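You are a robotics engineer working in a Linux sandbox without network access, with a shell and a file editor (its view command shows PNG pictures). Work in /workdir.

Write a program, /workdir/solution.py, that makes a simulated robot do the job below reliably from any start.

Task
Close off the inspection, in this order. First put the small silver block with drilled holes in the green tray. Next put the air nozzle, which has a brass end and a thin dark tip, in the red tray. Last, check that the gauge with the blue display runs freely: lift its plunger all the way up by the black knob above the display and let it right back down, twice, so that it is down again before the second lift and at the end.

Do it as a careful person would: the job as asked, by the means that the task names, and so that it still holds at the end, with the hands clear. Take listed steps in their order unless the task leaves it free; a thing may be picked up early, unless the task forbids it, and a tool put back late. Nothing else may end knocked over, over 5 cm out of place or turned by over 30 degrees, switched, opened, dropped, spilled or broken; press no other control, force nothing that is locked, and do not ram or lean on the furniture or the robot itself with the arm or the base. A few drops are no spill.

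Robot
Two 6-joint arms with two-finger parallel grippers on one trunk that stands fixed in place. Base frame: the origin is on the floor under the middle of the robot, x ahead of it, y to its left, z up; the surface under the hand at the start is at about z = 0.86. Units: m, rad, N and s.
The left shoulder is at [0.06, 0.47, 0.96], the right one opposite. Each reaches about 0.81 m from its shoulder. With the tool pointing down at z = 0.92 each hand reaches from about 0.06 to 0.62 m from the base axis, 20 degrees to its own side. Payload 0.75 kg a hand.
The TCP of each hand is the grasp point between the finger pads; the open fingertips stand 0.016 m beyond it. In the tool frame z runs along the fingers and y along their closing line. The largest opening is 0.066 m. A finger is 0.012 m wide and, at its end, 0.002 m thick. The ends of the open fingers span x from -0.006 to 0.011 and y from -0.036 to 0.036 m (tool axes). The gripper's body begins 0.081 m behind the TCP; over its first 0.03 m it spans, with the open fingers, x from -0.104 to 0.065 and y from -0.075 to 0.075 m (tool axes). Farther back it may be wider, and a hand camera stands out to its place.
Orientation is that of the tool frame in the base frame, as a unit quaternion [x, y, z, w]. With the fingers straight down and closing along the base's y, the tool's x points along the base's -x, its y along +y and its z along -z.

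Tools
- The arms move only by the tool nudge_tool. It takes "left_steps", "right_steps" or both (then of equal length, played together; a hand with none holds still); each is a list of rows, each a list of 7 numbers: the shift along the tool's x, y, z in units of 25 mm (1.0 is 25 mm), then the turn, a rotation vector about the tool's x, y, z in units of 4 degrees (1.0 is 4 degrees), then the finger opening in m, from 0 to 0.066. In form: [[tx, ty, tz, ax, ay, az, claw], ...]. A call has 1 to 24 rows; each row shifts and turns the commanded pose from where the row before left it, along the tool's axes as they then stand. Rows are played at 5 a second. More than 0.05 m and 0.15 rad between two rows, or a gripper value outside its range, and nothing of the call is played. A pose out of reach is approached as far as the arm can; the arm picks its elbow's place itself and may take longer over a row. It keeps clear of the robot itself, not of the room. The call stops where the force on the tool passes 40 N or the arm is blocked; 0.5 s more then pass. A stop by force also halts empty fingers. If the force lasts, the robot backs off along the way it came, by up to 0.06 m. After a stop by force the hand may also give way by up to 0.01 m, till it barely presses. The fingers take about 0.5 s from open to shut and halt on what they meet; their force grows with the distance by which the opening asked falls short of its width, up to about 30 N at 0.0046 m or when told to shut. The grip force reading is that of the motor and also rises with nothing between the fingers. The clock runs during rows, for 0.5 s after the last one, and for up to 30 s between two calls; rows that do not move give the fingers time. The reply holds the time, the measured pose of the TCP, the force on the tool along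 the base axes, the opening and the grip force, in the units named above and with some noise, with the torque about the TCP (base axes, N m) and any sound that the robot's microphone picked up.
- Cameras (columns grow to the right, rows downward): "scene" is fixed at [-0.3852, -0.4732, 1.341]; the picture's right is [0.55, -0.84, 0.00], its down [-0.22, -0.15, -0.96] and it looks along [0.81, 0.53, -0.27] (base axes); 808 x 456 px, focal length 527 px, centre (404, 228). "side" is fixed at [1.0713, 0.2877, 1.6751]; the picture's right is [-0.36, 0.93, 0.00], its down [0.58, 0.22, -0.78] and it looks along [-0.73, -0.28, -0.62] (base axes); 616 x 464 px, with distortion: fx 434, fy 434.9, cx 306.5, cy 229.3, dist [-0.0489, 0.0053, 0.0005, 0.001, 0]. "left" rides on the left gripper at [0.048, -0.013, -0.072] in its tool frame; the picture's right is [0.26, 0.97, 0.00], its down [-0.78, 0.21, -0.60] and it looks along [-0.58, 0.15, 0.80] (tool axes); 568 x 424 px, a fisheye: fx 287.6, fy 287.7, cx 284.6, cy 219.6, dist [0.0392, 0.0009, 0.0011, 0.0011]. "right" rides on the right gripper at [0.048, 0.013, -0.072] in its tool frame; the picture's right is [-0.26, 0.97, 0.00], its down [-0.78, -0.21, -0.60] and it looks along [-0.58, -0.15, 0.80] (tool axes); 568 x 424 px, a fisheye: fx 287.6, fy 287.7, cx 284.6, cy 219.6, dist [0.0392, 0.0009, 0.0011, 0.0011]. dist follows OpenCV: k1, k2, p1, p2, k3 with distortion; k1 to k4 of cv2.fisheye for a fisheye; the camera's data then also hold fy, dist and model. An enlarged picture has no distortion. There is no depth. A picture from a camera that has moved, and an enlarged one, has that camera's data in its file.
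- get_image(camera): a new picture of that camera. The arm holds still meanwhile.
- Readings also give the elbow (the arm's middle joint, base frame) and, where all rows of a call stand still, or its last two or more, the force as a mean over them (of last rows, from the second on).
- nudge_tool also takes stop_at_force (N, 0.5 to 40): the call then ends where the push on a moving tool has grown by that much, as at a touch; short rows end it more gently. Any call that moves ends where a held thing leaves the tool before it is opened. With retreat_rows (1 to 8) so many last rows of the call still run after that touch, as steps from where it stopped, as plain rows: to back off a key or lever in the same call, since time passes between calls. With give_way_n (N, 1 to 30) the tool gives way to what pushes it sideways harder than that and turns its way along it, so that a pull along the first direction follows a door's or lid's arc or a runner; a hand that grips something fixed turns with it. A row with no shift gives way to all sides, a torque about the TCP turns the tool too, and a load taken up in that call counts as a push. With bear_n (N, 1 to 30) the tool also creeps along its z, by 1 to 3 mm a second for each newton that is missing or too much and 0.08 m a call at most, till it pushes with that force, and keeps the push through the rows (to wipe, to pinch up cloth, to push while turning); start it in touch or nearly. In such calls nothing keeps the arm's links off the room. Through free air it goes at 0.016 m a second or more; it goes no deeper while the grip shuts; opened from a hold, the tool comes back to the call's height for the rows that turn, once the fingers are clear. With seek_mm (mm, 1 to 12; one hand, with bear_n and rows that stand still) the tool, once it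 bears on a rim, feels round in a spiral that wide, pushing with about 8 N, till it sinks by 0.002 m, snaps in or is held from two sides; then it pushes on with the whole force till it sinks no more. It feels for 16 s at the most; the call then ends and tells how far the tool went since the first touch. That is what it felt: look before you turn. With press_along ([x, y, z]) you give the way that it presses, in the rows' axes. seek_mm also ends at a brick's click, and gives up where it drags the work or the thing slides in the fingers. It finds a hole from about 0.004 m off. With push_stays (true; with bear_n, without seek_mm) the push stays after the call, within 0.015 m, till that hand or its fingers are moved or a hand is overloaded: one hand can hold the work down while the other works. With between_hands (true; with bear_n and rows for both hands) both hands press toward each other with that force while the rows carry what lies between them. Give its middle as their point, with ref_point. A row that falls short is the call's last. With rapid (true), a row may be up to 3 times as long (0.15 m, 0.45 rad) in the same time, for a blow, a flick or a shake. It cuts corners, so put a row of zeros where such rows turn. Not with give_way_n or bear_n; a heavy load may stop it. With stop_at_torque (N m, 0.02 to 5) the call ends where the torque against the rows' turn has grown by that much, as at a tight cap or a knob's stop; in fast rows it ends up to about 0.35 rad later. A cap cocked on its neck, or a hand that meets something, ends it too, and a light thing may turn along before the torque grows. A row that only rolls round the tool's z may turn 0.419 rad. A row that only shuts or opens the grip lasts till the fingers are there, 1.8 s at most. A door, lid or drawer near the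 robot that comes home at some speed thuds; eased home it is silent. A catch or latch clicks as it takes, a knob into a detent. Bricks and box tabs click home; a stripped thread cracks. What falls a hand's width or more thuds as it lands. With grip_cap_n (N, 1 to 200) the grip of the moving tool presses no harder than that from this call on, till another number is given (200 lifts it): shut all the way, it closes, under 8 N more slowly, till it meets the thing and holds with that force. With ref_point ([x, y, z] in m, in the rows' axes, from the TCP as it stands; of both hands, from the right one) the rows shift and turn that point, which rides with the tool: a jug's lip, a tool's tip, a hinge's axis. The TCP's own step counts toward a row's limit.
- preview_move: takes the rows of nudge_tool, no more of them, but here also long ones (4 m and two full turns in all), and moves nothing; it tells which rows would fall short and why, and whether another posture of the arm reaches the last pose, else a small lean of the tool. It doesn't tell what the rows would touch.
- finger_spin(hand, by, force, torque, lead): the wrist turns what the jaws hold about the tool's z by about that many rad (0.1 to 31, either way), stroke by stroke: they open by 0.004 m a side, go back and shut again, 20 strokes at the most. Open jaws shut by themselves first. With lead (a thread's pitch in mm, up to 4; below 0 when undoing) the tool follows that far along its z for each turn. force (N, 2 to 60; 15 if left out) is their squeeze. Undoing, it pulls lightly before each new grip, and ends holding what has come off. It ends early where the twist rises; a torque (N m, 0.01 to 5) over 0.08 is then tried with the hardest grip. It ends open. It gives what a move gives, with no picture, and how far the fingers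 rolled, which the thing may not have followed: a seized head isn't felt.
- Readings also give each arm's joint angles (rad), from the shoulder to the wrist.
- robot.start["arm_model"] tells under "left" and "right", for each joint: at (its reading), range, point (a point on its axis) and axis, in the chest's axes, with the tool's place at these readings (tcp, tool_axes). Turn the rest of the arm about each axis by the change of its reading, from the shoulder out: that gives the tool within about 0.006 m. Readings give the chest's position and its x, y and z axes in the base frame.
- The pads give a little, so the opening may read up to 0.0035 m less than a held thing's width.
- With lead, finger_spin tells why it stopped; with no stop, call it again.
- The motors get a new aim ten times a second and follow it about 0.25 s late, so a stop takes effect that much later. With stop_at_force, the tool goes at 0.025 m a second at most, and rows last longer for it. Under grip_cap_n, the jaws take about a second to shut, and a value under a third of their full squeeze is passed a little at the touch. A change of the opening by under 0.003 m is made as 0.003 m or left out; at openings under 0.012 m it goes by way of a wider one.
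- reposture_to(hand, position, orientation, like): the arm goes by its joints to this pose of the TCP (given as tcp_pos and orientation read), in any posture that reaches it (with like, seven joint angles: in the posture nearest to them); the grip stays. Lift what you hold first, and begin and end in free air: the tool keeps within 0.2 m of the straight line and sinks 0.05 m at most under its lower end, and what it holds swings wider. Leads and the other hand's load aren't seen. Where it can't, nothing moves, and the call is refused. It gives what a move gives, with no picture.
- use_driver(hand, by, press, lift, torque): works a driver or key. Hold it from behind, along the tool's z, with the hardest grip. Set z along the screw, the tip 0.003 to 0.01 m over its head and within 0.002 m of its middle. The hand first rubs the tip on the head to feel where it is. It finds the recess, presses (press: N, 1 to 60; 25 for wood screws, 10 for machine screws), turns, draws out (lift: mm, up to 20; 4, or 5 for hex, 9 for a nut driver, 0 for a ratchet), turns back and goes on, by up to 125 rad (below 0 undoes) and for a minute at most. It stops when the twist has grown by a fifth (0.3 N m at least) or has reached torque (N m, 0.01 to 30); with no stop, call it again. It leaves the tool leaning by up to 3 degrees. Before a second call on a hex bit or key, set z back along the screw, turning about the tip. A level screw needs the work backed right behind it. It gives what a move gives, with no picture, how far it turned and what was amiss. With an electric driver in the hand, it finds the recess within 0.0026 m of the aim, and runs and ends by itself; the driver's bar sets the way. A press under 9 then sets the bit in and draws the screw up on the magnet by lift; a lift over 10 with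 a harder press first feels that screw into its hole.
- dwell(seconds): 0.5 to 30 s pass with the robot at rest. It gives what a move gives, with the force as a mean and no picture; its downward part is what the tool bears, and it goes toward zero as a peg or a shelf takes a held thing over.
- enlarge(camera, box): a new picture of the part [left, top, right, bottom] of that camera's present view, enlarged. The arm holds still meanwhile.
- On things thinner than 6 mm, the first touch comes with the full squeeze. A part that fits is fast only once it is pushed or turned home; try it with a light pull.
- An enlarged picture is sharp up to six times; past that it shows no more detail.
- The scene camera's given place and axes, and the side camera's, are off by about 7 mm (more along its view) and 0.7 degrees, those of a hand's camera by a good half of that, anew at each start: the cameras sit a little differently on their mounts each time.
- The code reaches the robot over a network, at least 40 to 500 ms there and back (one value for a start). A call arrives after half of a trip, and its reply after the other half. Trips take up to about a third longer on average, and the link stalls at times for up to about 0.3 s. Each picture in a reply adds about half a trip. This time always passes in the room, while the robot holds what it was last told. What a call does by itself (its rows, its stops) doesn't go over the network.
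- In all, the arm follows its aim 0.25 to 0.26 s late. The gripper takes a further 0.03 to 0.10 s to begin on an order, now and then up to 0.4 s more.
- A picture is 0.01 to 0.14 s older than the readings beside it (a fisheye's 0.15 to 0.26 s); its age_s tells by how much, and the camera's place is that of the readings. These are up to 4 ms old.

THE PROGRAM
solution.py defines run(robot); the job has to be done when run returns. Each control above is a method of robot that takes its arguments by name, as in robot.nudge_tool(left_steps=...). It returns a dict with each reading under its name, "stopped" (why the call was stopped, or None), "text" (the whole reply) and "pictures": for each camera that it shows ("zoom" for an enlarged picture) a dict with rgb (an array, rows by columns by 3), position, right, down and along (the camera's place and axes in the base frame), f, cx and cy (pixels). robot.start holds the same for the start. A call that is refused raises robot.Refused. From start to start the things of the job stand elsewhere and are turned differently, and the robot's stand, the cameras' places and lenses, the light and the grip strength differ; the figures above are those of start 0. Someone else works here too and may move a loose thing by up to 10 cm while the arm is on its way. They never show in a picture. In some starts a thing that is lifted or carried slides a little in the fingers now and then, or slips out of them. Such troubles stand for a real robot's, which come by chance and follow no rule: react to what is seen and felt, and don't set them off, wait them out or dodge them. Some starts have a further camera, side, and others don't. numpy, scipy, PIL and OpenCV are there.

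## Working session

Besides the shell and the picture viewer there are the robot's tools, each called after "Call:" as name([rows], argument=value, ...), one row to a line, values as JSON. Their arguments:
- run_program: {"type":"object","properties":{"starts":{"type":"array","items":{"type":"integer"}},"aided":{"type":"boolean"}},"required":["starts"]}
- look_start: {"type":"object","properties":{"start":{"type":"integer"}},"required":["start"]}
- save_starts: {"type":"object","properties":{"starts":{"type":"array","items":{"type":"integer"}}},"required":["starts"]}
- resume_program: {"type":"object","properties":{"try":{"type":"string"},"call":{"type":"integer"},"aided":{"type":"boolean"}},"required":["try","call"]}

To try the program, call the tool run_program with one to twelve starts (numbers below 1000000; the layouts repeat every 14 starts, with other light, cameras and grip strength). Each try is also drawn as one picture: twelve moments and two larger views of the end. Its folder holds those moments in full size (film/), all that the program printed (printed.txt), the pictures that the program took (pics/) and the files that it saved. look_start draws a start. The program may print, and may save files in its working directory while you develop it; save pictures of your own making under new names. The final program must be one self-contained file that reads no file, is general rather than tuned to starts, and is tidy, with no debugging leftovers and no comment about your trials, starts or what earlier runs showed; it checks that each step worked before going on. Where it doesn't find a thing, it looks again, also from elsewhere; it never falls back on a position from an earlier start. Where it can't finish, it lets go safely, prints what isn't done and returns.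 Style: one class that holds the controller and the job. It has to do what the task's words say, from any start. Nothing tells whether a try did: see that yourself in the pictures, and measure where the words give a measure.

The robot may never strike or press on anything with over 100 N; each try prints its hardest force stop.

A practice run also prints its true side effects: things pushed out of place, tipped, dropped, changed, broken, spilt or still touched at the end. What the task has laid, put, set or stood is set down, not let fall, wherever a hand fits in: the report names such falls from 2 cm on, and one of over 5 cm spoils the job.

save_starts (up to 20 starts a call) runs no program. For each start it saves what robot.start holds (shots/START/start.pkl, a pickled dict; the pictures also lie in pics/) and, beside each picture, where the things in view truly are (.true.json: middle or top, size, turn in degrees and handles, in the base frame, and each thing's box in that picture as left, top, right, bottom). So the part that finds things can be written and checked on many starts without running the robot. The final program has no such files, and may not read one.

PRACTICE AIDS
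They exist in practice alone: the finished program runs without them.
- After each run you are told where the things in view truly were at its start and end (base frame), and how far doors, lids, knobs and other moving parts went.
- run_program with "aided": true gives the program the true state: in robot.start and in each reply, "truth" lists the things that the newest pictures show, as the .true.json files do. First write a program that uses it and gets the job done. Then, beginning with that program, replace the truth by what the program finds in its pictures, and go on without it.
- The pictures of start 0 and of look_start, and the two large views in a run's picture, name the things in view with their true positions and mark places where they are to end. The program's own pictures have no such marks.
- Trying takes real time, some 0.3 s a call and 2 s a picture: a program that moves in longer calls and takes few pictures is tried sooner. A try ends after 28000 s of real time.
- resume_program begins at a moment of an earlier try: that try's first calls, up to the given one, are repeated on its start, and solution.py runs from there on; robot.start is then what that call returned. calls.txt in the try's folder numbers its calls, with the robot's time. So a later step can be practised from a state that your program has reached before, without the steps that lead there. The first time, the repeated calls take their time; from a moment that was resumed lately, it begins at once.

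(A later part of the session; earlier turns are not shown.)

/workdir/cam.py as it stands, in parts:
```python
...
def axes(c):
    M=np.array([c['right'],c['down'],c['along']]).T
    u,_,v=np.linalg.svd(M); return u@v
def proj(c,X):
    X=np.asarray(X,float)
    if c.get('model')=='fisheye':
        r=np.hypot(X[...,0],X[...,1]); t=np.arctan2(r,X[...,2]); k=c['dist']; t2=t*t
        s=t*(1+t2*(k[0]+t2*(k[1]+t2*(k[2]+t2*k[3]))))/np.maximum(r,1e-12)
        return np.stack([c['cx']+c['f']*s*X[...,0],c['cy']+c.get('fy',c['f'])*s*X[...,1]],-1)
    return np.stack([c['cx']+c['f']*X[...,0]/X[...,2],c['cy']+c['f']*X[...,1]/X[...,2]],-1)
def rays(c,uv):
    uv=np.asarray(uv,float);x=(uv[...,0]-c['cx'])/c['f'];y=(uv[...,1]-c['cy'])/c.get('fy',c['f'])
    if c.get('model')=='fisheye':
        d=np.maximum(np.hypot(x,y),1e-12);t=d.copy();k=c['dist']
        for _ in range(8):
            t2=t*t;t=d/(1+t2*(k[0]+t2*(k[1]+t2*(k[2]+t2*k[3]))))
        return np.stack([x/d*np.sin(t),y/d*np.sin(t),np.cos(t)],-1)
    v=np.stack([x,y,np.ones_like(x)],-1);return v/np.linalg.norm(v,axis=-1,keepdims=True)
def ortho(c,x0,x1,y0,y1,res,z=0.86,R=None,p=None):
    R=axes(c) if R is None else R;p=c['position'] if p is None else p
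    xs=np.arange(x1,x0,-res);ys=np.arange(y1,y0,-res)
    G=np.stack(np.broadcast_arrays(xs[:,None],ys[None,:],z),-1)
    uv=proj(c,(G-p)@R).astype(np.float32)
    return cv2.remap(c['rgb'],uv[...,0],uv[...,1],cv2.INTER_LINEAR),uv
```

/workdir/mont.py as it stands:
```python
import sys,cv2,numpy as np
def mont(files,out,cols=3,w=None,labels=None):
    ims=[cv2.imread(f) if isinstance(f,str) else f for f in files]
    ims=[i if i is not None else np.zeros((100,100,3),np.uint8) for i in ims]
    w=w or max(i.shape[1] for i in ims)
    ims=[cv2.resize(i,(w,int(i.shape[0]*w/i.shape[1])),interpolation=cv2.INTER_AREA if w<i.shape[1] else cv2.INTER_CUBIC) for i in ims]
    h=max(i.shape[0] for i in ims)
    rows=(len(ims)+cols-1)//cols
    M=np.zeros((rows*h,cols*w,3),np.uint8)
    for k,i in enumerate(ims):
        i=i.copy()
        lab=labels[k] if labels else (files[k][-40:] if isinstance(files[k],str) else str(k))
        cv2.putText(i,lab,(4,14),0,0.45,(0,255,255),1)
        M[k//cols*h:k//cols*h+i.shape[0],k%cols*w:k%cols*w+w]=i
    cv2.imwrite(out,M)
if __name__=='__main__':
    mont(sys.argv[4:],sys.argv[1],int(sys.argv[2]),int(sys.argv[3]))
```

View /workdir/v/a.png

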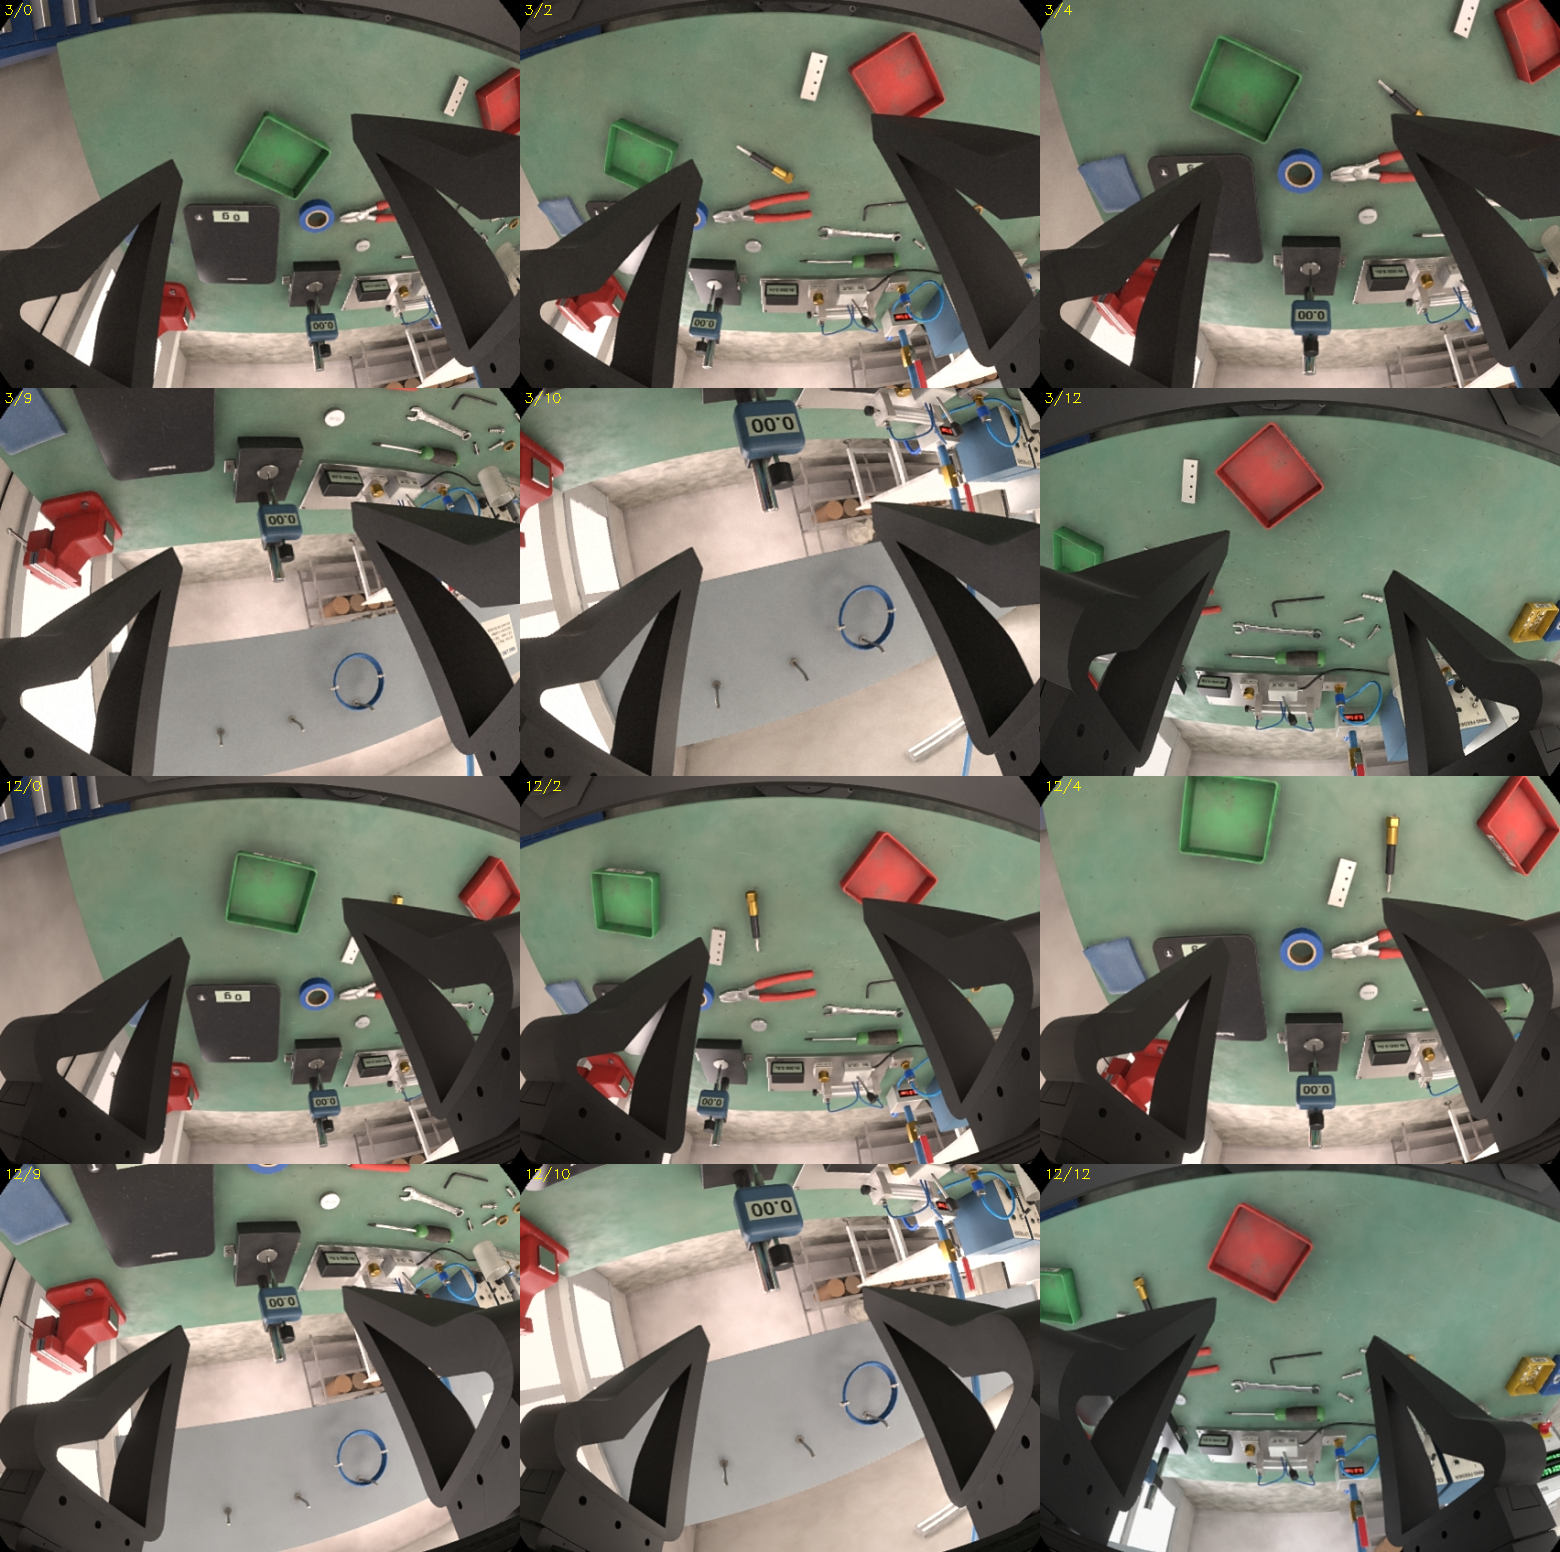

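```bash
cd /workdir; cat > ba3.py <<'E'
import pickle,cv2,numpy as np,sys,time
from cam import *
from scipy.optimize import least_squares
np.set_printoptions(precision=1,suppress=True,linewidth=200)
X0,X1,Y0,Y1,RES=0.16,0.62,-0.62,0.45,0.001
def table_mask(rgb):
    f=cv2.GaussianBlur(np.float32(rgb),(0,0),1.5)+2
    a=np.log(f[...,1]/f[...,0]);b=np.log(f[...,1]/f[...,2]);l=np.log(f[...,1])
    g=(a>0.08)&(b>0.03)&(f[...,1]>60);g[200:]=0
    if g.sum()<1000: return np.zeros(a.shape,bool)
    ma,mb,ml=np.median(a[g]),np.median(b[g]),np.median(l[g])
    m=(abs(a-ma)<0.16)&(abs(b-mb)<0.09)&(abs(l-ml)<0.45)
    m=cv2.morphologyEx(np.uint8(m),cv2.MORPH_CLOSE,np.ones((5,5)))
    m[:2]=0;m[-2:]=0;m[:,:2]=0;m[:,-2:]=0
    return cv2.erode(m,np.ones((7,7)))
def tex(c,R,P):
    o,uv=ortho(c,X0,X1,Y0,Y1,RES,R=R,p=P)
    m=np.float32(cv2.remap(c['tm'],uv[...,0],uv[...,1],cv2.INTER_NEAREST))
    xs=np.arange(X1,X0,-RES);ys=np.arange(Y1,Y0,-RES)
    m*=np.hypot(xs[:,None]-P[0],ys[None]-P[1])<1.3*(P[2]-0.86)
    g=np.log(np.float32(o)@np.float32([.3,.59,.11])+2)
    sm=lambda s:cv2.GaussianBlur(g*m,(0,0),s)/(cv2.GaussianBlur(m,(0,0),s)+1e-4)
    return np.clip(sm(1.2)-sm(5),-.05,.05)*m,m,uv
def match(C,Rs,Ps,hands,S):
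    T=[tex(c,R,P) for c,R,P in zip(C,Rs,Ps)];M=[];H=20
    for i in range(len(C)):
        for j in range(i):
            both=cv2.blur(T[i][1]*T[j][1],(2*H+1,2*H+1));A=[];B=[]
            for r in range(H+S,both.shape[0]-H-S-1,24):
                for q in range(H+S,both.shape[1]-H-S-1,24):
                    if both[r,q]<0.9 or not T[i][1][r,q]:continue
                    s=cv2.matchTemplate(T[j][0][r-H-S:r+H+S+1,q-H-S:q+H+S+1],T[i][0][r-H:r+H+1,q-H:q+H+1],cv2.TM_CCOEFF_NORMED)
                    _,v,_,(x,y)=cv2.minMaxLoc(s)
                    if v<0.5 or not(0<x<2*S and 0<y<2*S):continue
                    dx=(s[y,x+1]-s[y,x-1])/2/(2*v-s[y,x+1]-s[y,x-1]);dy=(s[y+1,x]-s[y-1,x])/2/(2*v-s[y+1,x]-s[y-1,x])
                    a=np.array([X1-r*RES,Y1-q*RES,0.86]);b=a-RES*np.array([y+dy-S,x+dx-S,0])
                    a=(a-Ps[i])@Rs[i];b=(b-Ps[j])@Rs[j]
                    A.append(a/np.linalg.norm(a));B.append(b/np.linalg.norm(b))
            if len(A)>3:M.append((i,j,np.array(A),np.array(B)))
    return M
def solve(path):
    s,log=pickle.load(open(path+'/log.pkl','rb'))
    log=[(h,s,s) for h in ('right','left')]+log
    log=[l for l in log if l[2]['pictures'][l[0]]['along'][2]<-0.5]
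    C=[p['pictures'][h] for h,r,p in log]
    for c in C:c['tm']=table_mask(c['rgb'])
    T=np.array([r[h+'_tcp_pos'] for h,r,_ in log]);R0=np.array([axes(c) for c in C]);P0=np.array([c['position'] for c in C]);n=len(C)
    def poses(x):
        x=x.reshape(n,6);D=Ro.from_rotvec(x[:,3:]).as_matrix();return D@R0,T+x[:,:3]+np.einsum('nij,nj->ni',D,P0-T)
    x=np.zeros(6*n)
    for S,loss in((30,2.0),(20,1.0),(6,0.5)):
        M=match(C,*poses(x),None,S)
        I=np.concatenate([[m[0]]*len(m[2]) for m in M]);J=np.concatenate([[m[1]]*len(m[2]) for m in M]);A=np.concatenate([m[2] for m in M]);B=np.concatenate([m[3] for m in M])
        def res(x):
            R,P=poses(x);x=x.reshape(n,6)
            def hit(I,A):
                d=np.einsum('nij,nj->ni',R[I],A);return (P[I]+d*((0.86-P[I,2])/d[:,2])[:,None])[:,:2]
            sc=(P0[I,2]+P0[J,2]-1.72)/(P[I,2]+P[J,2]-1.72)
            return np.r_[((hit(I,A)-hit(J,B))*sc[:,None]*1000/loss).ravel(),(x[:,:3]/0.01).ravel(),(x[:,3:]/0.1).ravel()]
        for lo in('soft_l1','cauchy'):
            r=least_squares(res,x,loss=lo,x_scale=0.01,max_nfev=15);x=r.x
    x=x.reshape(n,6);print(path,len(I),np.median(abs(r.fun))*loss)
    cnt=[(I==k).sum()+(J==k).sum() for k in range(n)]
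    pickle.dump((s,log,C,M,x,cnt,poses(x)),open(path+'/x.pkl','wb'))
    return log,x,cnt,T
if __name__=='__main__':
  for p in sys.argv[1:]:
    log,x,cnt,T=solve(p)
    if len(sys.argv)<4:
      for k,(h,rd,_) in enumerate(log):
        print(k,h[0],cnt[k],T[k]*1000,'dp',x[k,:3]*1000,'rot',np.degrees(x[k,3:]))
E
time python3 ba3.py runs/004_start3 runs/004_start12
```

```text
runs/004_start3 2347 0.2208050788489609
0 r 171 [ 300.2 -470.2 1158.6] dp [-2.5 -3.1  0.6] rot [ 0.3 -0.4 -1.1]
1 l 266 [ 300.4  470.2 1158.4] dp [ 7.1 -3.9  3.4] rot [-2.2  0.9  0.1]
2 r 155 [ 269.7 -361.  1157.7] dp [-1.   0.7 -0.2] rot [ 0.4 -0.1 -1. ]
3 r 244 [ 269.8 -240.7 1158.8] dp [ 0.1  3.  -1.2] rot [ 0.1  0.  -1. ]
4 r 345 [ 269.9 -100.3 1157.4] dp [ 2.9  4.  -2. ] rot [-0.   0.1 -0.9]
5 r 357 [ 359.3 -118.6 1136.7] dp [ 4.4  0.8 -1.5] rot [ 0.1  0.  -0.8]
6 r 298 [ 382.4 -256.2 1128.5] dp [ 2.1 -1.7 -1.1] rot [ 0.3  0.  -1. ]
7 r 195 [ 380.3 -258.8 1020.3] dp [ 1.6 -2.4 -2. ] rot [ 0.2  0.1 -1.3]
8 r 212 [ 321.2 -200.9  989.5] dp [-2.4  6.1 -2.7] rot [ 0.1 -0.3 -1.4]
9 r 247 [ 300.2 -154.7  997.5] dp [-0.7 -4.8 -3.2] rot [ 0.3 -0.  -1.3]
10 r 280 [301.6 -52.8 995.4] dp [ 4.1  3.4 -3.4] rot [-0.   0.1 -1.2]
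11 l 334 [ 269.2  244.2 1157.5] dp [-1.3 -0.3  3.8] rot [-1.1  2.3  0.1]
12 l 506 [ 270.5  101.8 1156.6] dp [-2.3  0.2  3.7] rot [-0.5  2.4 -0.2]
13 l 589 [ 368.8  128.9 1137.2] dp [-2.  -2.1  3.3] rot [-0.9  2.  -0.3]
14 l 251 [368.9 130.9 983.4] dp [-2.7 -3.1  2.1] rot [-1.1  2.2  1. ]
15 l 244 [300.4  31.5 995.7] dp [-5.2  4.5  2.7] rot [-0.6  2.4  0.8]
runs/004_start12 3951 0.22762657025500072
0 r 441 [ 300.1 -470.2 1158.2] dp [2.7 4.8 1.8] rot [ 1.2  0.1 -0.9]
1 l 351 [ 300.1  469.9 1157.9] dp [-4.  -2.9  1.1] rot [ 2.4 -0.8 -0.3]
2 r 457 [ 269.5 -360.2 1156.7] dp [2.4 3.8 1.6] rot [ 0.9  0.7 -0.9]
3 r 587 [ 268.4 -241.3 1157.2] dp [1.1 1.9 1.2] rot [ 0.6  1.  -0.9]
4 r 750 [ 269.7 -101.  1155.4] dp [ 1.5 -0.6  0.8] rot [ 0.3  1.  -0.7]
5 r 737 [ 357.6 -119.6 1135.6] dp [ 1.1 -0.5  1.4] rot [ 0.5  1.  -0.7]
6 r 629 [ 383.4 -256.9 1128.6] dp [0.4 1.8 1.8] rot [ 0.8  0.8 -0.9]
7 r 410 [ 380.2 -259.1 1018.5] dp [-0.   1.4  3.5] rot [ 0.8  0.8 -1.4]
8 r 392 [ 320.7 -201.2  992.9] dp [-0.2  2.6  3.4] rot [ 0.5  0.8 -1.5]
9 r 377 [ 298.3 -153.   996.5] dp [-0.3 -1.7  3.1] rot [ 0.6  1.  -1.5]
10 r 367 [299.3 -53.6 994.8] dp [ 0.8 -1.7  3. ] rot [ 0.3  1.1 -1.3]
11 l 474 [ 268.4  242.4 1156.1] dp [-0.3 -1.7  0.1] rot [ 1.1 -2.6 -0.3]
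12 l 733 [ 270.8  100.1 1154.7] dp [-1.4 -2.7 -0.2] rot [ 0.7 -2.7  0.1]
13 l 689 [ 369.5  128.9 1135.6] dp [-4.  -2.6  0.4] rot [ 1.1 -2.5  0.2]
14 l 259 [371.2 128.6 982.8] dp [-2.8 -1.2  2.5] rot [ 1.3 -2.6 -1.3]
15 l 249 [301.4  33.  994.1] dp [2.3 0.3 1.6] rot [ 0.6 -2.7 -1. ]
real	0m19.600s
user	0m27.069s
sys	0m0.770s
```

```bash
cd /workdir; python3 ba3.py runs/004_start{1,5,8,21} runs/003_start{0,14,28}
cat > kin.py <<'E'
import numpy as np
from scipy.spatial.transform import Rotation as Ro
J=[0,1,3,4,5,6]
def fk(m,q,chest=np.array([0,0,0.96])):
    R=np.eye(3);t=np.zeros(3);ax=[];pt=[]
    for k,j in enumerate(J):
        a=np.array(m['axis'][j]);a=a/np.linalg.norm(a);p=np.array(m['point'][j])
        ax.append(R@a);pt.append(R@p+t+chest)
        Q=Ro.from_rotvec(a*(q[k]-m['at'][j])).as_matrix()
        t=t+R@(p-Q@p);R=R@Q
    return R@np.array(m['tcp'])+t+chest,R@np.array(m['tool_axes']).T,np.array(ax),np.array(pt)
E
cat > ba4.py <<'E'
import pickle,numpy as np,sys
from cam import *
from kin import *
from scipy.optimize import least_squares
np.set_printoptions(precision=1,suppress=True,linewidth=200)
for path in sys.argv[1:]:
    s,log,C,M,xf,cnt,(Rf,Pf)=pickle.load(open(path+'/x.pkl','rb'))
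    n=len(C);I=np.concatenate([[m[0]]*len(m[2]) for m in M]);Jj=np.concatenate([[m[1]]*len(m[2]) for m in M]);A=np.concatenate([m[2] for m in M]);B=np.concatenate([m[3] for m in M])
    R0=np.array([axes(c) for c in C]);P0=np.array([c['position'] for c in C]);H=np.array([l[0]=='left' for l in log]).astype(int)
    K=[fk(s['arm_model'][h],np.array(r[h+'_joint angles'])[J]) for h,r,_ in log]
    AX=np.array([k[2] for k in K]);PT=np.array([k[3] for k in K]);RT=np.array([k[1] for k in K]);TP=np.array([k[0] for k in K])
    Tq=np.array([[a@np.cross(k[3][4]*0.5+k[0]*0.5-p,[0,0,-1]) for a,p in zip(k[2],k[3])] for k in K])
    Tq[:,1]=[k[2][1]@np.cross((k[3][4]*0.3+k[0]*0.3+k[3][2]*.4)-k[3][1],[0,0,-1]) for k in K]
    out=[]
    for name,sig in(('rot',[1e-6]*6+[.004]*3+[.05]*3+[1e-6]*3+[1e-6]*3),('joint',[.02,.02,.02,.05,.05,.05]+[.004]*3+[.007]*3+[1e-6]*3+[1e-6]*3),('joint+flex',[.02,.02,.02,.05,.05,.05]+[.004]*3+[.007]*3+[.05]*3+[1e-6]*3),('joint+flex+shift',[.02,.02,.02,.05,.05,.05]+[.004]*3+[.007]*3+[.05]*3+[.01]*3)):
        sig=np.array(sig*2)
        def poses(x):
            x=(x*sig).reshape(2,-1)[H];dq=x[:,:6].copy();dq[:,[1,2,4]]+=x[:,12:15]*Tq[:,[1,2,4]]
            R=R0@Ro.from_rotvec(x[:,9:12]).as_matrix();P=P0+np.einsum('nij,nj->ni',RT,x[:,6:9])
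            for k in range(5,-1,-1):
                Q=Ro.from_rotvec(AX[:,k]*dq[:,k:k+1]).as_matrix();R=Q@R;P=PT[:,k]+np.einsum('nij,nj->ni',Q,P-PT[:,k])
            return R,P+x[:,15:18]
        def res(x):
            R,P=poses(x)
            def hit(I,A):
                d=np.einsum('nij,nj->ni',R[I],A);return (P[I]+d*((0.86-P[I,2])/d[:,2])[:,None])[:,:2]
            sc=(P0[I,2]+P0[Jj,2]-1.72)/(P[I,2]+P[Jj,2]-1.72)
            return np.r_[((hit(I,A)-hit(Jj,B))*sc[:,None]*1000/3).ravel(),x]
        r=least_squares(res,np.zeros(len(sig)),loss='soft_l1',max_nfev=25)
        e=abs(r.fun[:-len(sig)])*3;out.append(f'{name} {np.median(e):.2f}/{np.percentile(e,90):.2f}')
        if name=='joint+flex':
            x=(r.x*sig).reshape(2,-1)
            for h in(0,1):print('   ',h,'dq',np.degrees(x[h,:6]),'cam',x[h,6:9]*1000,np.degrees(x[h,9:12]),'flex',np.degrees(x[h,12:15]))
    print(path,out)
E
python3 ba4.py runs/004_start{1,3,5,8,12,21} runs/003_start{0,14,28}
```

```text
runs/004_start1 5583 0.2052182781057945
runs/004_start5 2734 0.2648928765509262
runs/004_start8 2235 0.23956702564778742
runs/004_start21 3544 0.19483599106763444
runs/003_start0 1070 0.23701919539133307
runs/003_start14 1593 0.17734079755599552
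runs/003_start28 1592 0.21106725270776353
    0 dq [-0.  -0.1  0.3  1.2 -1.1  1.6] cam [ 2.7  1.6 -0.4] [-0.4  0.3  0.2] flex [-0.  -0.1  1.4]
    1 dq [ 0.5  0.1 -0.  -2.   0.3 -2.1] cam [ 0.6  1.5 -1.2] [-0.   0.1  0.1] flex [0.1 0.8 0.1]
runs/004_start1 ['rot 1.76/4.54', 'joint 0.28/0.99', 'joint+flex 0.28/0.99', 'joint+flex+shift 0.28/0.99']
    0 dq [-0.1  0.4  0.7  0.7 -1.  -0.2] cam [-6.3 -1.7 -2.4] [ 0.1 -0.2 -0.2] flex [ 0.2 -0.5 -0.8]
    1 dq [-0.8 -0.3  0.   2.2  0.6  1.4] cam [ 4.  -4.1  1.7] [0. 0. 0.] flex [0.3 0.1 0.1]
runs/004_start3 ['rot 1.98/6.32', 'joint 0.38/1.49', 'joint+flex 0.38/1.46', 'joint+flex+shift 0.37/1.45']
    0 dq [-0.5  0.3  0.5  1.   0.4 -5.2] cam [ 1.7  3.6 -3.7] [-0.4 -0.  -0.2] flex [-0.6 -1.7 -5. ]
    1 dq [-0.5 -0.  -0.3  2.2  0.2 -0.1] cam [0.4 5.1 0.1] [-0.1 -0.1 -0.1] flex [-0.8  0.2  0.3]
runs/004_start5 ['rot 1.90/5.18', 'joint 0.43/1.41', 'joint+flex 0.42/1.41', 'joint+flex+shift 0.42/1.40']
    0 dq [ 0.7 -0.1  0.4 -0.1 -1.5  0.4] cam [-3.2 -5.4  5. ] [-0.3  0.2  0.2] flex [ 0. -1.  0.]
    1 dq [-0.4  0.  -0.4 -0.4  0.3  1.3] cam [-1.1  1.1 -0.7] [-0.3 -0.  -0.1] flex [-0.3  2.8  0.1]
runs/004_start8 ['rot 1.38/4.00', 'joint 0.32/1.24', 'joint+flex 0.31/1.22', 'joint+flex+shift 0.31/1.22']
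    0 dq [-0.4  0.3  0.   1.3 -0.3  1. ] cam [-0.9 -0.7 -9.5] [ 0.1 -0.1 -0.1] flex [-0.   0.6 -2.6]
    1 dq [ 0.9 -0.5 -0.1 -2.7 -0.7 -0.4] cam [ 4.8  2.6 -6.4] [-0.2 -0.1 -0.1] flex [1.1 2.  0.2]
runs/004_start12 ['rot 2.21/6.87', 'joint 0.31/1.16', 'joint+flex 0.31/1.16', 'joint+flex+shift 0.30/1.15']
    0 dq [ 0.1 -0.3  0.6  0.1  0.3 -1.6] cam [ 1.1  0.5 -2.2] [-0.   0.4  0.2] flex [ 0.7 -0.9 -0.6]
    1 dq [-1.2 -0.4 -0.4  3.6  1.2  2.7] cam [ 3.   0.6 -6.6] [-0.3  0.  -0.1] flex [ 0.6  0.6 -0. ]
runs/004_start21 ['rot 1.40/7.19', 'joint 0.29/0.96', 'joint+flex 0.28/0.95', 'joint+flex+shift 0.26/0.93']
    0 dq [ 1.4  0.   0.7 -3.  -1.8 -5. ] cam [ 5.2  2.  -6.8] [-0.2  0.3  0.1] flex [ 0.2 -0.6 -0.8]
    1 dq [ 0.5  0.5  0.4 -2.2  0.7 -2. ] cam [-4.3  0.1  1.2] [0.6 0.1 0.2] flex [-0.4 -2.3  0. ]
runs/003_start0 ['rot 1.75/5.04', 'joint 0.45/1.82', 'joint+flex 0.44/1.80', 'joint+flex+shift 0.42/1.74']
    0 dq [ 1.3  0.5  1.  -3.1 -1.8 -4.1] cam [-7.7 -1.   0.6] [-0.3  0.3  0.1] flex [-0.  -2.3 -3.3]
    1 dq [ 0.6  0.3  0.  -2.5  1.1 -1.8] cam [-5.5  5.7  2.1] [-0.2  0.1  0.1] flex [ 0.1 -1.2  0. ]
runs/003_start14 ['rot 1.77/5.06', 'joint 0.38/1.19', 'joint+flex 0.35/1.12', 'joint+flex+shift 0.36/1.11']
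    0 dq [ 1.4  0.3  1.4 -3.  -2.  -4.6] cam [ 1.   1.2 -7.6] [-0.  -0.1 -0.2] flex [ 0.3 -2.8 -2.7]
    1 dq [ 0.4  0.5 -0.1 -2.3  1.3 -2.1] cam [-1.7 -3.5 -0.5] [0.2 0.  0.1] flex [-0.4 -0.9  0. ]
runs/003_start28 ['rot 1.87/5.40', 'joint 0.43/1.39', 'joint+flex 0.40/1.34', 'joint+flex+shift 0.40/1.32']
```

```bash
cd /workdir
python3 - <<'E'
import pickle,cv2,numpy as np
from mont import mont
from cam import *
ims=[];labs=[]
for s,h in ((1,'right'),(3,'right'),(21,'left'),(8,'left')):
    st,log=pickle.load(open(f'runs/004_start{s}/log.pkl','rb'))
    L=[(r,p['pictures'][h]) for hh,r,p in log if hh==h][:9]
    mx=np.max([c['rgb'] for r,c in L],0)
    im=cv2.resize(np.uint8(255*(mx[...,::-1]/255.)**0.6),None,fx=3,fy=3,interpolation=cv2.INTER_CUBIC)
    r,c=L[0];R=Ro.from_quat(r[h+'_orientation']).as_matrix();p=np.array(r[h+'_tcp_pos'])
    for sg in(1,-1):
        for z,hx,t in((0.016,.006,.002),(-0.004,.006,.002),(-0.024,.006,.002)):
            P=np.array([[hx,sg*.033,z],[-hx,sg*.033,z],[-hx,sg*(.033+t),z],[hx,sg*(.033+t),z]])
            uv=proj(c,(P@R.T+p-c['position'])@axes(c))
            cv2.polylines(im,[np.int32(uv*3+1)],True,(0,0,255),1)
    ims.append(im[330:900,350:1450]);labs.append(f'{s} {h}')
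mont(ims,'v/a.png',2,900,labs)
E
```

```text
(no output)
```

View /workdir/v/a.png

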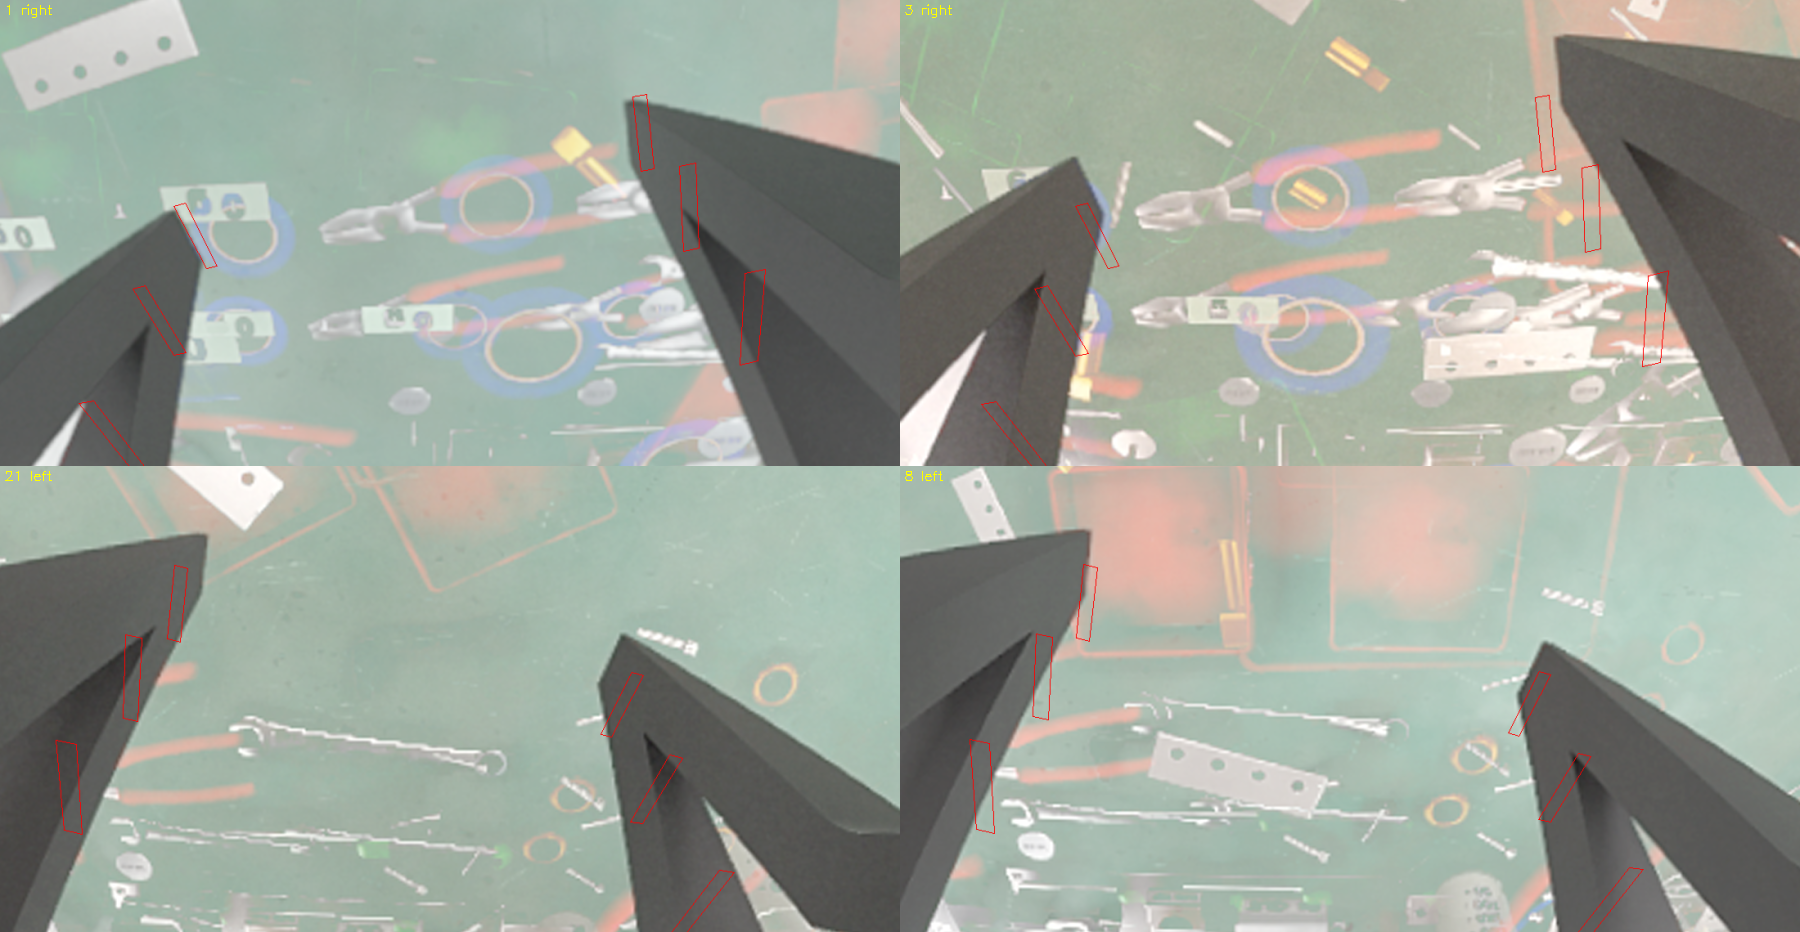

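```bash
cd /workdir; cat > tips.py <<'E'
import pickle,cv2,numpy as np,glob
from cam import *
from scipy.optimize import least_squares
np.set_printoptions(precision=1,suppress=True,linewidth=200)
def apex(mx):
    g=np.float32(mx.max(2));out=[]
    big=cv2.resize(g,None,fx=4,fy=4,interpolation=cv2.INTER_CUBIC)
    for side in(-1,1):
        x=284+side*170;lev=np.median(g[240:280,x-20:x+20][g[240:280,x-20:x+20]<90]) if (g[240:280,x-20:x+20]<90).any() else 45
        bg=np.median(g[60:110,200:370]);m=np.uint8(big<(lev+bg)/2)
        m[:360]=0;m[1200:]=0;m[:,:400]=0;m[:,-400:]=0
        if side<0:m[:,284*4:]=0
        else:m[:,:284*4]=0
        m=cv2.morphologyEx(m,cv2.MORPH_OPEN,np.ones((3,3)))
        n,l,st,_=cv2.connectedComponentsWithStats(m);v,u=np.nonzero(l==1+st[1:,4].argmax())
        k=np.argmin(v+0.4*side*u);out.append([(u[k]+.5)/4-.5,(v[k]+.5)/4-.5])
    return np.array(out)
D=[]
cams={('004_start1',0):[2.7,1.6,-.4],('004_start1',1):[.6,1.5,-1.2]}
for p in sorted(glob.glob('runs/00[34]_start*')):
    st,log=pickle.load(open(p+'/log.pkl','rb'))
    for h in('right','left'):
        L=[(r,q['pictures'][h]) for hh,r,q in log if hh==h][:6]
        mx=np.max([c['rgb'] for r,c in L],0);a=apex(mx)
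        r,c=L[0];R=Ro.from_quat(r[h+'_orientation']).as_matrix();t=np.array(r[h+'_tcp_pos'])
        pos=np.mean([Ro.from_quat(r[h+'_orientation']).inv().apply(c['position']-r[h+'_tcp_pos']) for r,c in L],0)
        Rc=np.mean([Ro.from_quat(r[h+'_orientation']).as_matrix().T@axes(c) for r,c in L],0)
        d=rays(c,a)@Rc.T
        tip=np.array([[.006,-.033,.016],[.006,.033,.016]])
        f=lambda x:(np.cross((tip-pos-x)/np.linalg.norm(tip-pos-x,axis=1)[:,None],d)).ravel()*287
        s=least_squares(f,np.zeros(3))
        print(p[5:],h,a.ravel(),'pos',pos*1000,'off',s.x*1000,'res %.2f'%abs(s.fun).max())
print(Rc)
E
python3 tips.py
```

```text
003_start0 right [193.9 189.9 365.6 149.6] pos [ 48.3  13.  -71.1] off [ 2.2  2.  -6.2] res 0.32
003_start0 left [190.4 135.1 385.6 183.1] pos [ 49.7 -12.9 -72. ] off [-8.   0.6  4.9] res 0.23
003_start14 right [181.1 171.4 379.9 120.1] pos [ 48.2  12.7 -71.2] off [-10.9  -1.6   3.8] res 0.79
003_start14 left [175.6 125.4 373.9 173.1] pos [ 47.2 -12.6 -71.9] off [-7.7  5.7  4. ] res 0.26
003_start28 right [192.9 183.6 372.6 140.6] pos [ 48.2  12.6 -71.6] off [-1.9  0.  -2.9] res 0.13
003_start28 left [203.6 138.9 387.9 183.9] pos [ 47.4 -13.1 -72.1] off [-3.7 -2.6  0.4] res 0.19
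004_start1 right [187.6 195.6 371.9 150.9] pos [ 48.2  12.9 -71.5] off [-0.2  1.5  1.7] res 0.38
004_start1 left [190.9 141.9 375.6 186.6] pos [ 47.3 -12.4 -72.2] off [-1.2  0.9  0.7] res 0.35
004_start12 right [196.9 175.6 374.1 133.1] pos [ 48.2  12.6 -71.3] off [-3.3 -1.4 -6. ] res 0.22
004_start12 left [191.9 145.9 364.4 187.1] pos [ 48.  -13.9 -72.2] off [ 2.4  3.4 -5.6] res 0.34
004_start21 right [190.6 187.9 372.9 143.4] pos [ 48.5  12.5 -71.3] off [-2.   0.7 -1. ] res 0.27
004_start21 left [199.6 137.4 369.4 178.1] pos [ 49.4 -12.9 -72. ] off [-1.7  0.6 -9. ] res 0.04
004_start3 right [188.1 173.6 383.4 124.6] pos [ 48.6  12.9 -71.4] off [-9.1 -3.3  2.6] res 0.73
004_start3 left [205.9 155.1 385.6 198.6] pos [ 48.9 -12.1 -72.1] off [ 0.5 -5.4  1. ] res 0.15
004_start5 right [186.9 185.6 367.4 142.1] pos [ 48.6  12.8 -71.4] off [-2.4  2.  -1.9] res 0.36
004_start5 left [185.1 139.1 366.9 182.4] pos [ 49.2 -12.4 -72. ] off [-2.7  3.6 -1.9] res 0.37
004_start8 right [195.9 183.4 394.9 135.4] pos [ 48.5  12.4 -71.1] off [-5.9 -5.   5.3] res 0.44
004_start8 left [192.6 135.9 378.6 181.4] pos [ 49.  -13.7 -72.1] off [-5.1  1.9  0.5] res 0.40
[[ 0.3 -0.8 -0.6]
 [ 1.   0.2  0.2]
 [-0.  -0.6  0.8]]
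```

```bash
cd /workdir
cat > lag.py <<'E'
import pickle,glob,numpy as np
from scipy.spatial.transform import Rotation as Ro
np.set_printoptions(precision=1,suppress=True,linewidth=200)
L1,L2,L3=0.30585,0.3,0.2
def ik(h,p,R):
    s=np.array([0.06,0.47 if h=='left' else -0.47,0.96]);w=p-L3*R[:,2]-s
    az=np.arctan2(w[1],w[0]);d=np.linalg.norm(w);el=np.arcsin(w[2]/d)
    al=el+np.arccos((L1*L1+d*d-L2*L2)/(2*L1*d));be=el-np.arccos((L2*L2+d*d-L1*L1)/(2*L2*d))
    W=(Ro.from_euler('ZY',[az,-be]).inv()*Ro.from_matrix(R)*Ro.from_euler('Y',-np.pi/2)).as_euler('XYX')
    return np.r_[az,al,be-al,W]
if __name__=='__main__':
  for p in ['runs/004_start1','runs/004_start3','runs/004_start8']:
    M=pickle.load(open(p+'/moves.pkl','rb'));last={}
    for h,c,q,r in M[:12]:
        qc=ik(h,c,Ro.from_quat(q).as_matrix());qm=ik(h,np.array(r[h+'_tcp_pos']),Ro.from_quat(r[h+'_orientation']).as_matrix())
        l=last.get(h,ik(h,np.array([.3,-.47,1.16]),np.diag([-1.,1,-1])));last[h]=qc
        print('dq',np.degrees(qc-l),' lag mrad',(qm-qc)*1000,' z %.1f'%((r[h+'_tcp_pos'][2]-c[2])*1000))
    print(qm,r[h+'_joint angles'])
E
python3 lag.py
```

```text
dq [27.6  0.5 -0.4  0.   0.1 12.6]  lag mrad [ 2.7 -3.6 -9.4 -2.8  2.9  4.9]  z -3.5
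dq [ 20.  -13.8  13.3  -0.   -0.5  20. ]  lag mrad [ -2.7   2.7 -13.9  -4.3   2.6  -7.1]  z -3.1
dq [ 12.8 -26.4  35.5  -0.    9.1  12.8]  lag mrad [ -0.5  -2.3 -17.4  -4.1  -4.9  -5.5]  z -5.6
dq [-11.   -9.6  11.8   0.    2.2 -11. ]  lag mrad [ 5.7 -7.9 -1.4 -2.5  6.2  1.4]  z -4.0
dq [-16.1  22.6 -35.    0.  -12.4 -16.1]  lag mrad [  3.9 -34.7   2.3  -4.2   5.1  -0.3]  z -12.7
dq [  0.    2.5 -24.5   0.  -22.   -0. ]  lag mrad [  0.1 -30.6   0.7  -3.3   5.   -4.7]  z -11.5
dq [ 12.8   0.7  -6.7  -0.   -6.  -62.2]  lag mrad [  0.7 -26.4  -2.2  -7.4   3.6   5. ]  z -10.5
dq [  7.   -4.7   6.1   0.    1.5 127. ]  lag mrad [ -2.5   5.2 -21.9  -3.8  -7.4  -3.5]  z -4.4
dq [  7.1 -17.1  25.4  -0.    8.3 -62.9]  lag mrad [ -3.9   1.9 -21.2  -2.5  -6.7   4.6]  z -5.4
dq [-40.6  38.5 -26.6   0.3 -28.1 -20.7]  lag mrad [  4.5 -28.9  -4.1  -5.1  12.1  -0.2]  z -15.3
dq [ -0.9 -13.1  -5.5   7.1 -38.4  -8. ]  lag mrad [ 1.8  2.7  2.7 -1.2 10.1 -2.1]  z 1.0
dq [-18.7  19.7   6.8  -7.4  86.3   8.4]  lag mrad [ -3.6 -16.2 -17.2   4.2 -11.4  -0.4]  z -8.8
[-0.   1.7 -1.4  0.   1.9 -0. ] [-0.003, -0.323, 0.0, 1.599, 0.003, 1.89, -0.002]
dq [27.6  0.5 -0.4  0.   0.1 12.6]  lag mrad [-0.9 -5.2 -3.8 -2.8  6.9  1.4]  z -2.3
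dq [ 20.  -13.8  13.3  -0.   -0.5  20. ]  lag mrad [ 1.5 -5.8  2.1 -4.2 10.1 -0.9]  z -1.2
dq [ 12.8 -26.4  35.5  -0.    9.1  12.8]  lag mrad [ 1.8 -4.1 -3.2 -4.6  4.6 -1.4]  z -2.6
dq [-11.   -9.6  11.8   0.    2.2 -11. ]  lag mrad [  5.2 -10.6   6.1  -5.6   8.    1.4]  z -3.3
dq [-16.1  22.6 -35.    0.  -12.4 -16.1]  lag mrad [  8.6 -32.8   3.8  -7.8  10.3   5.3]  z -11.5
dq [  0.    2.5 -24.5   0.  -22.   -0. ]  lag mrad [  7.  -29.8   5.6  -9.2  11.6   6.7]  z -9.7
dq [ 12.8   0.7  -6.7  -0.   -6.  -62.2]  lag mrad [ -1.1 -26.8  -1.5  -5.5   1.7   2.8]  z -10.5
dq [  7.   -4.7   6.1   0.    1.5 127. ]  lag mrad [ -5.6   4.5 -14.5  -3.8  -0.8  -2.7]  z -2.5
dq [  7.1 -17.1  25.4  -0.    8.3 -62.9]  lag mrad [ -3.   -2.5 -11.3  -6.6  -3.    1.1]  z -4.6
dq [-40.6  38.5 -26.6   0.3 -28.1 -20.7]  lag mrad [  6.2 -24.4 -10.3 -12.1   6.7  11.1]  z -15.3
dq [ -0.9 -13.1  -5.5   7.1 -38.4  -8. ]  lag mrad [  1.6   5.8 -11.6 -13.8  -3.6  11.8]  z -1.9
dq [-18.7  19.7   6.8  -7.4  86.3   8.4]  lag mrad [  0.4 -21.3  -7.2   4.2  -6.5  -0.3]  z -7.2
[ 0.   1.7 -1.4  0.   1.9 -0. ] [0.002, -0.319, 0.0, 1.588, 0.003, 1.894, 0.0]
dq [27.6  0.5 -0.4  0.   0.1 12.6]  lag mrad [ 1.6  3.7 -9.1 -1.8  1.6 -0. ]  z -1.7
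dq [ 20.  -13.8  13.3  -0.   -0.5  20. ]  lag mrad [  2.6   3.4 -16.4  -2.6  -0.4   0.8]  z -3.6
dq [ 12.8 -26.4  35.5  -0.    9.1  12.8]  lag mrad [ 2.8 -2.5 -9.9 -5.  -3.2 -0.6]  z -3.7
dq [-11.   -9.6  11.8   0.    2.2 -11. ]  lag mrad [  5.2  -0.5 -15.9  -5.4  -6.8   3.5]  z -4.4
dq [-16.1  22.6 -35.    0.  -12.4 -16.1]  lag mrad [  3.5 -37.3   8.8  -4.1   4.5   3.2]  z -11.9
dq [  0.    2.5 -24.5   0.  -22.   -0. ]  lag mrad [ -0.2 -29.4  -0.1  -2.3   2.7  -1. ]  z -11.3
dq [ 12.8   0.7  -6.7  -0.   -6.  -62.2]  lag mrad [ -3.5 -26.6   0.6  -3.5   2.1   8.5]  z -9.8
dq [  7.   -4.7   6.1   0.    1.5 127. ]  lag mrad [-2.9 -1.  -9.8 -1.6  3.6 -4.3]  z -3.3
dq [  7.1 -17.1  25.4  -0.    8.3 -62.9]  lag mrad [ -3.1  -3.2 -12.9  -6.6  -5.3   1.7]  z -5.4
dq [-40.6  38.5 -26.6   0.3 -28.1 -20.7]  lag mrad [  9.  -24.6  -7.7  -9.8   8.5  13.5]  z -14.5
dq [ -0.9 -13.1  -5.5   7.1 -38.4  -8. ]  lag mrad [  3.3   3.7  -2.5 -19.9   7.6  19.2]  z -0.7
dq [-18.7  19.7   6.8  -7.4  86.3   8.4]  lag mrad [ -2.8 -10.5 -24.5   6.2 -18.9  -3. ]  z -9.5
[-0.   1.7 -1.4  0.   1.9 -0. ] [-0.002, -0.328, 0.0, 1.606, 0.005, 1.881, -0.002]
```

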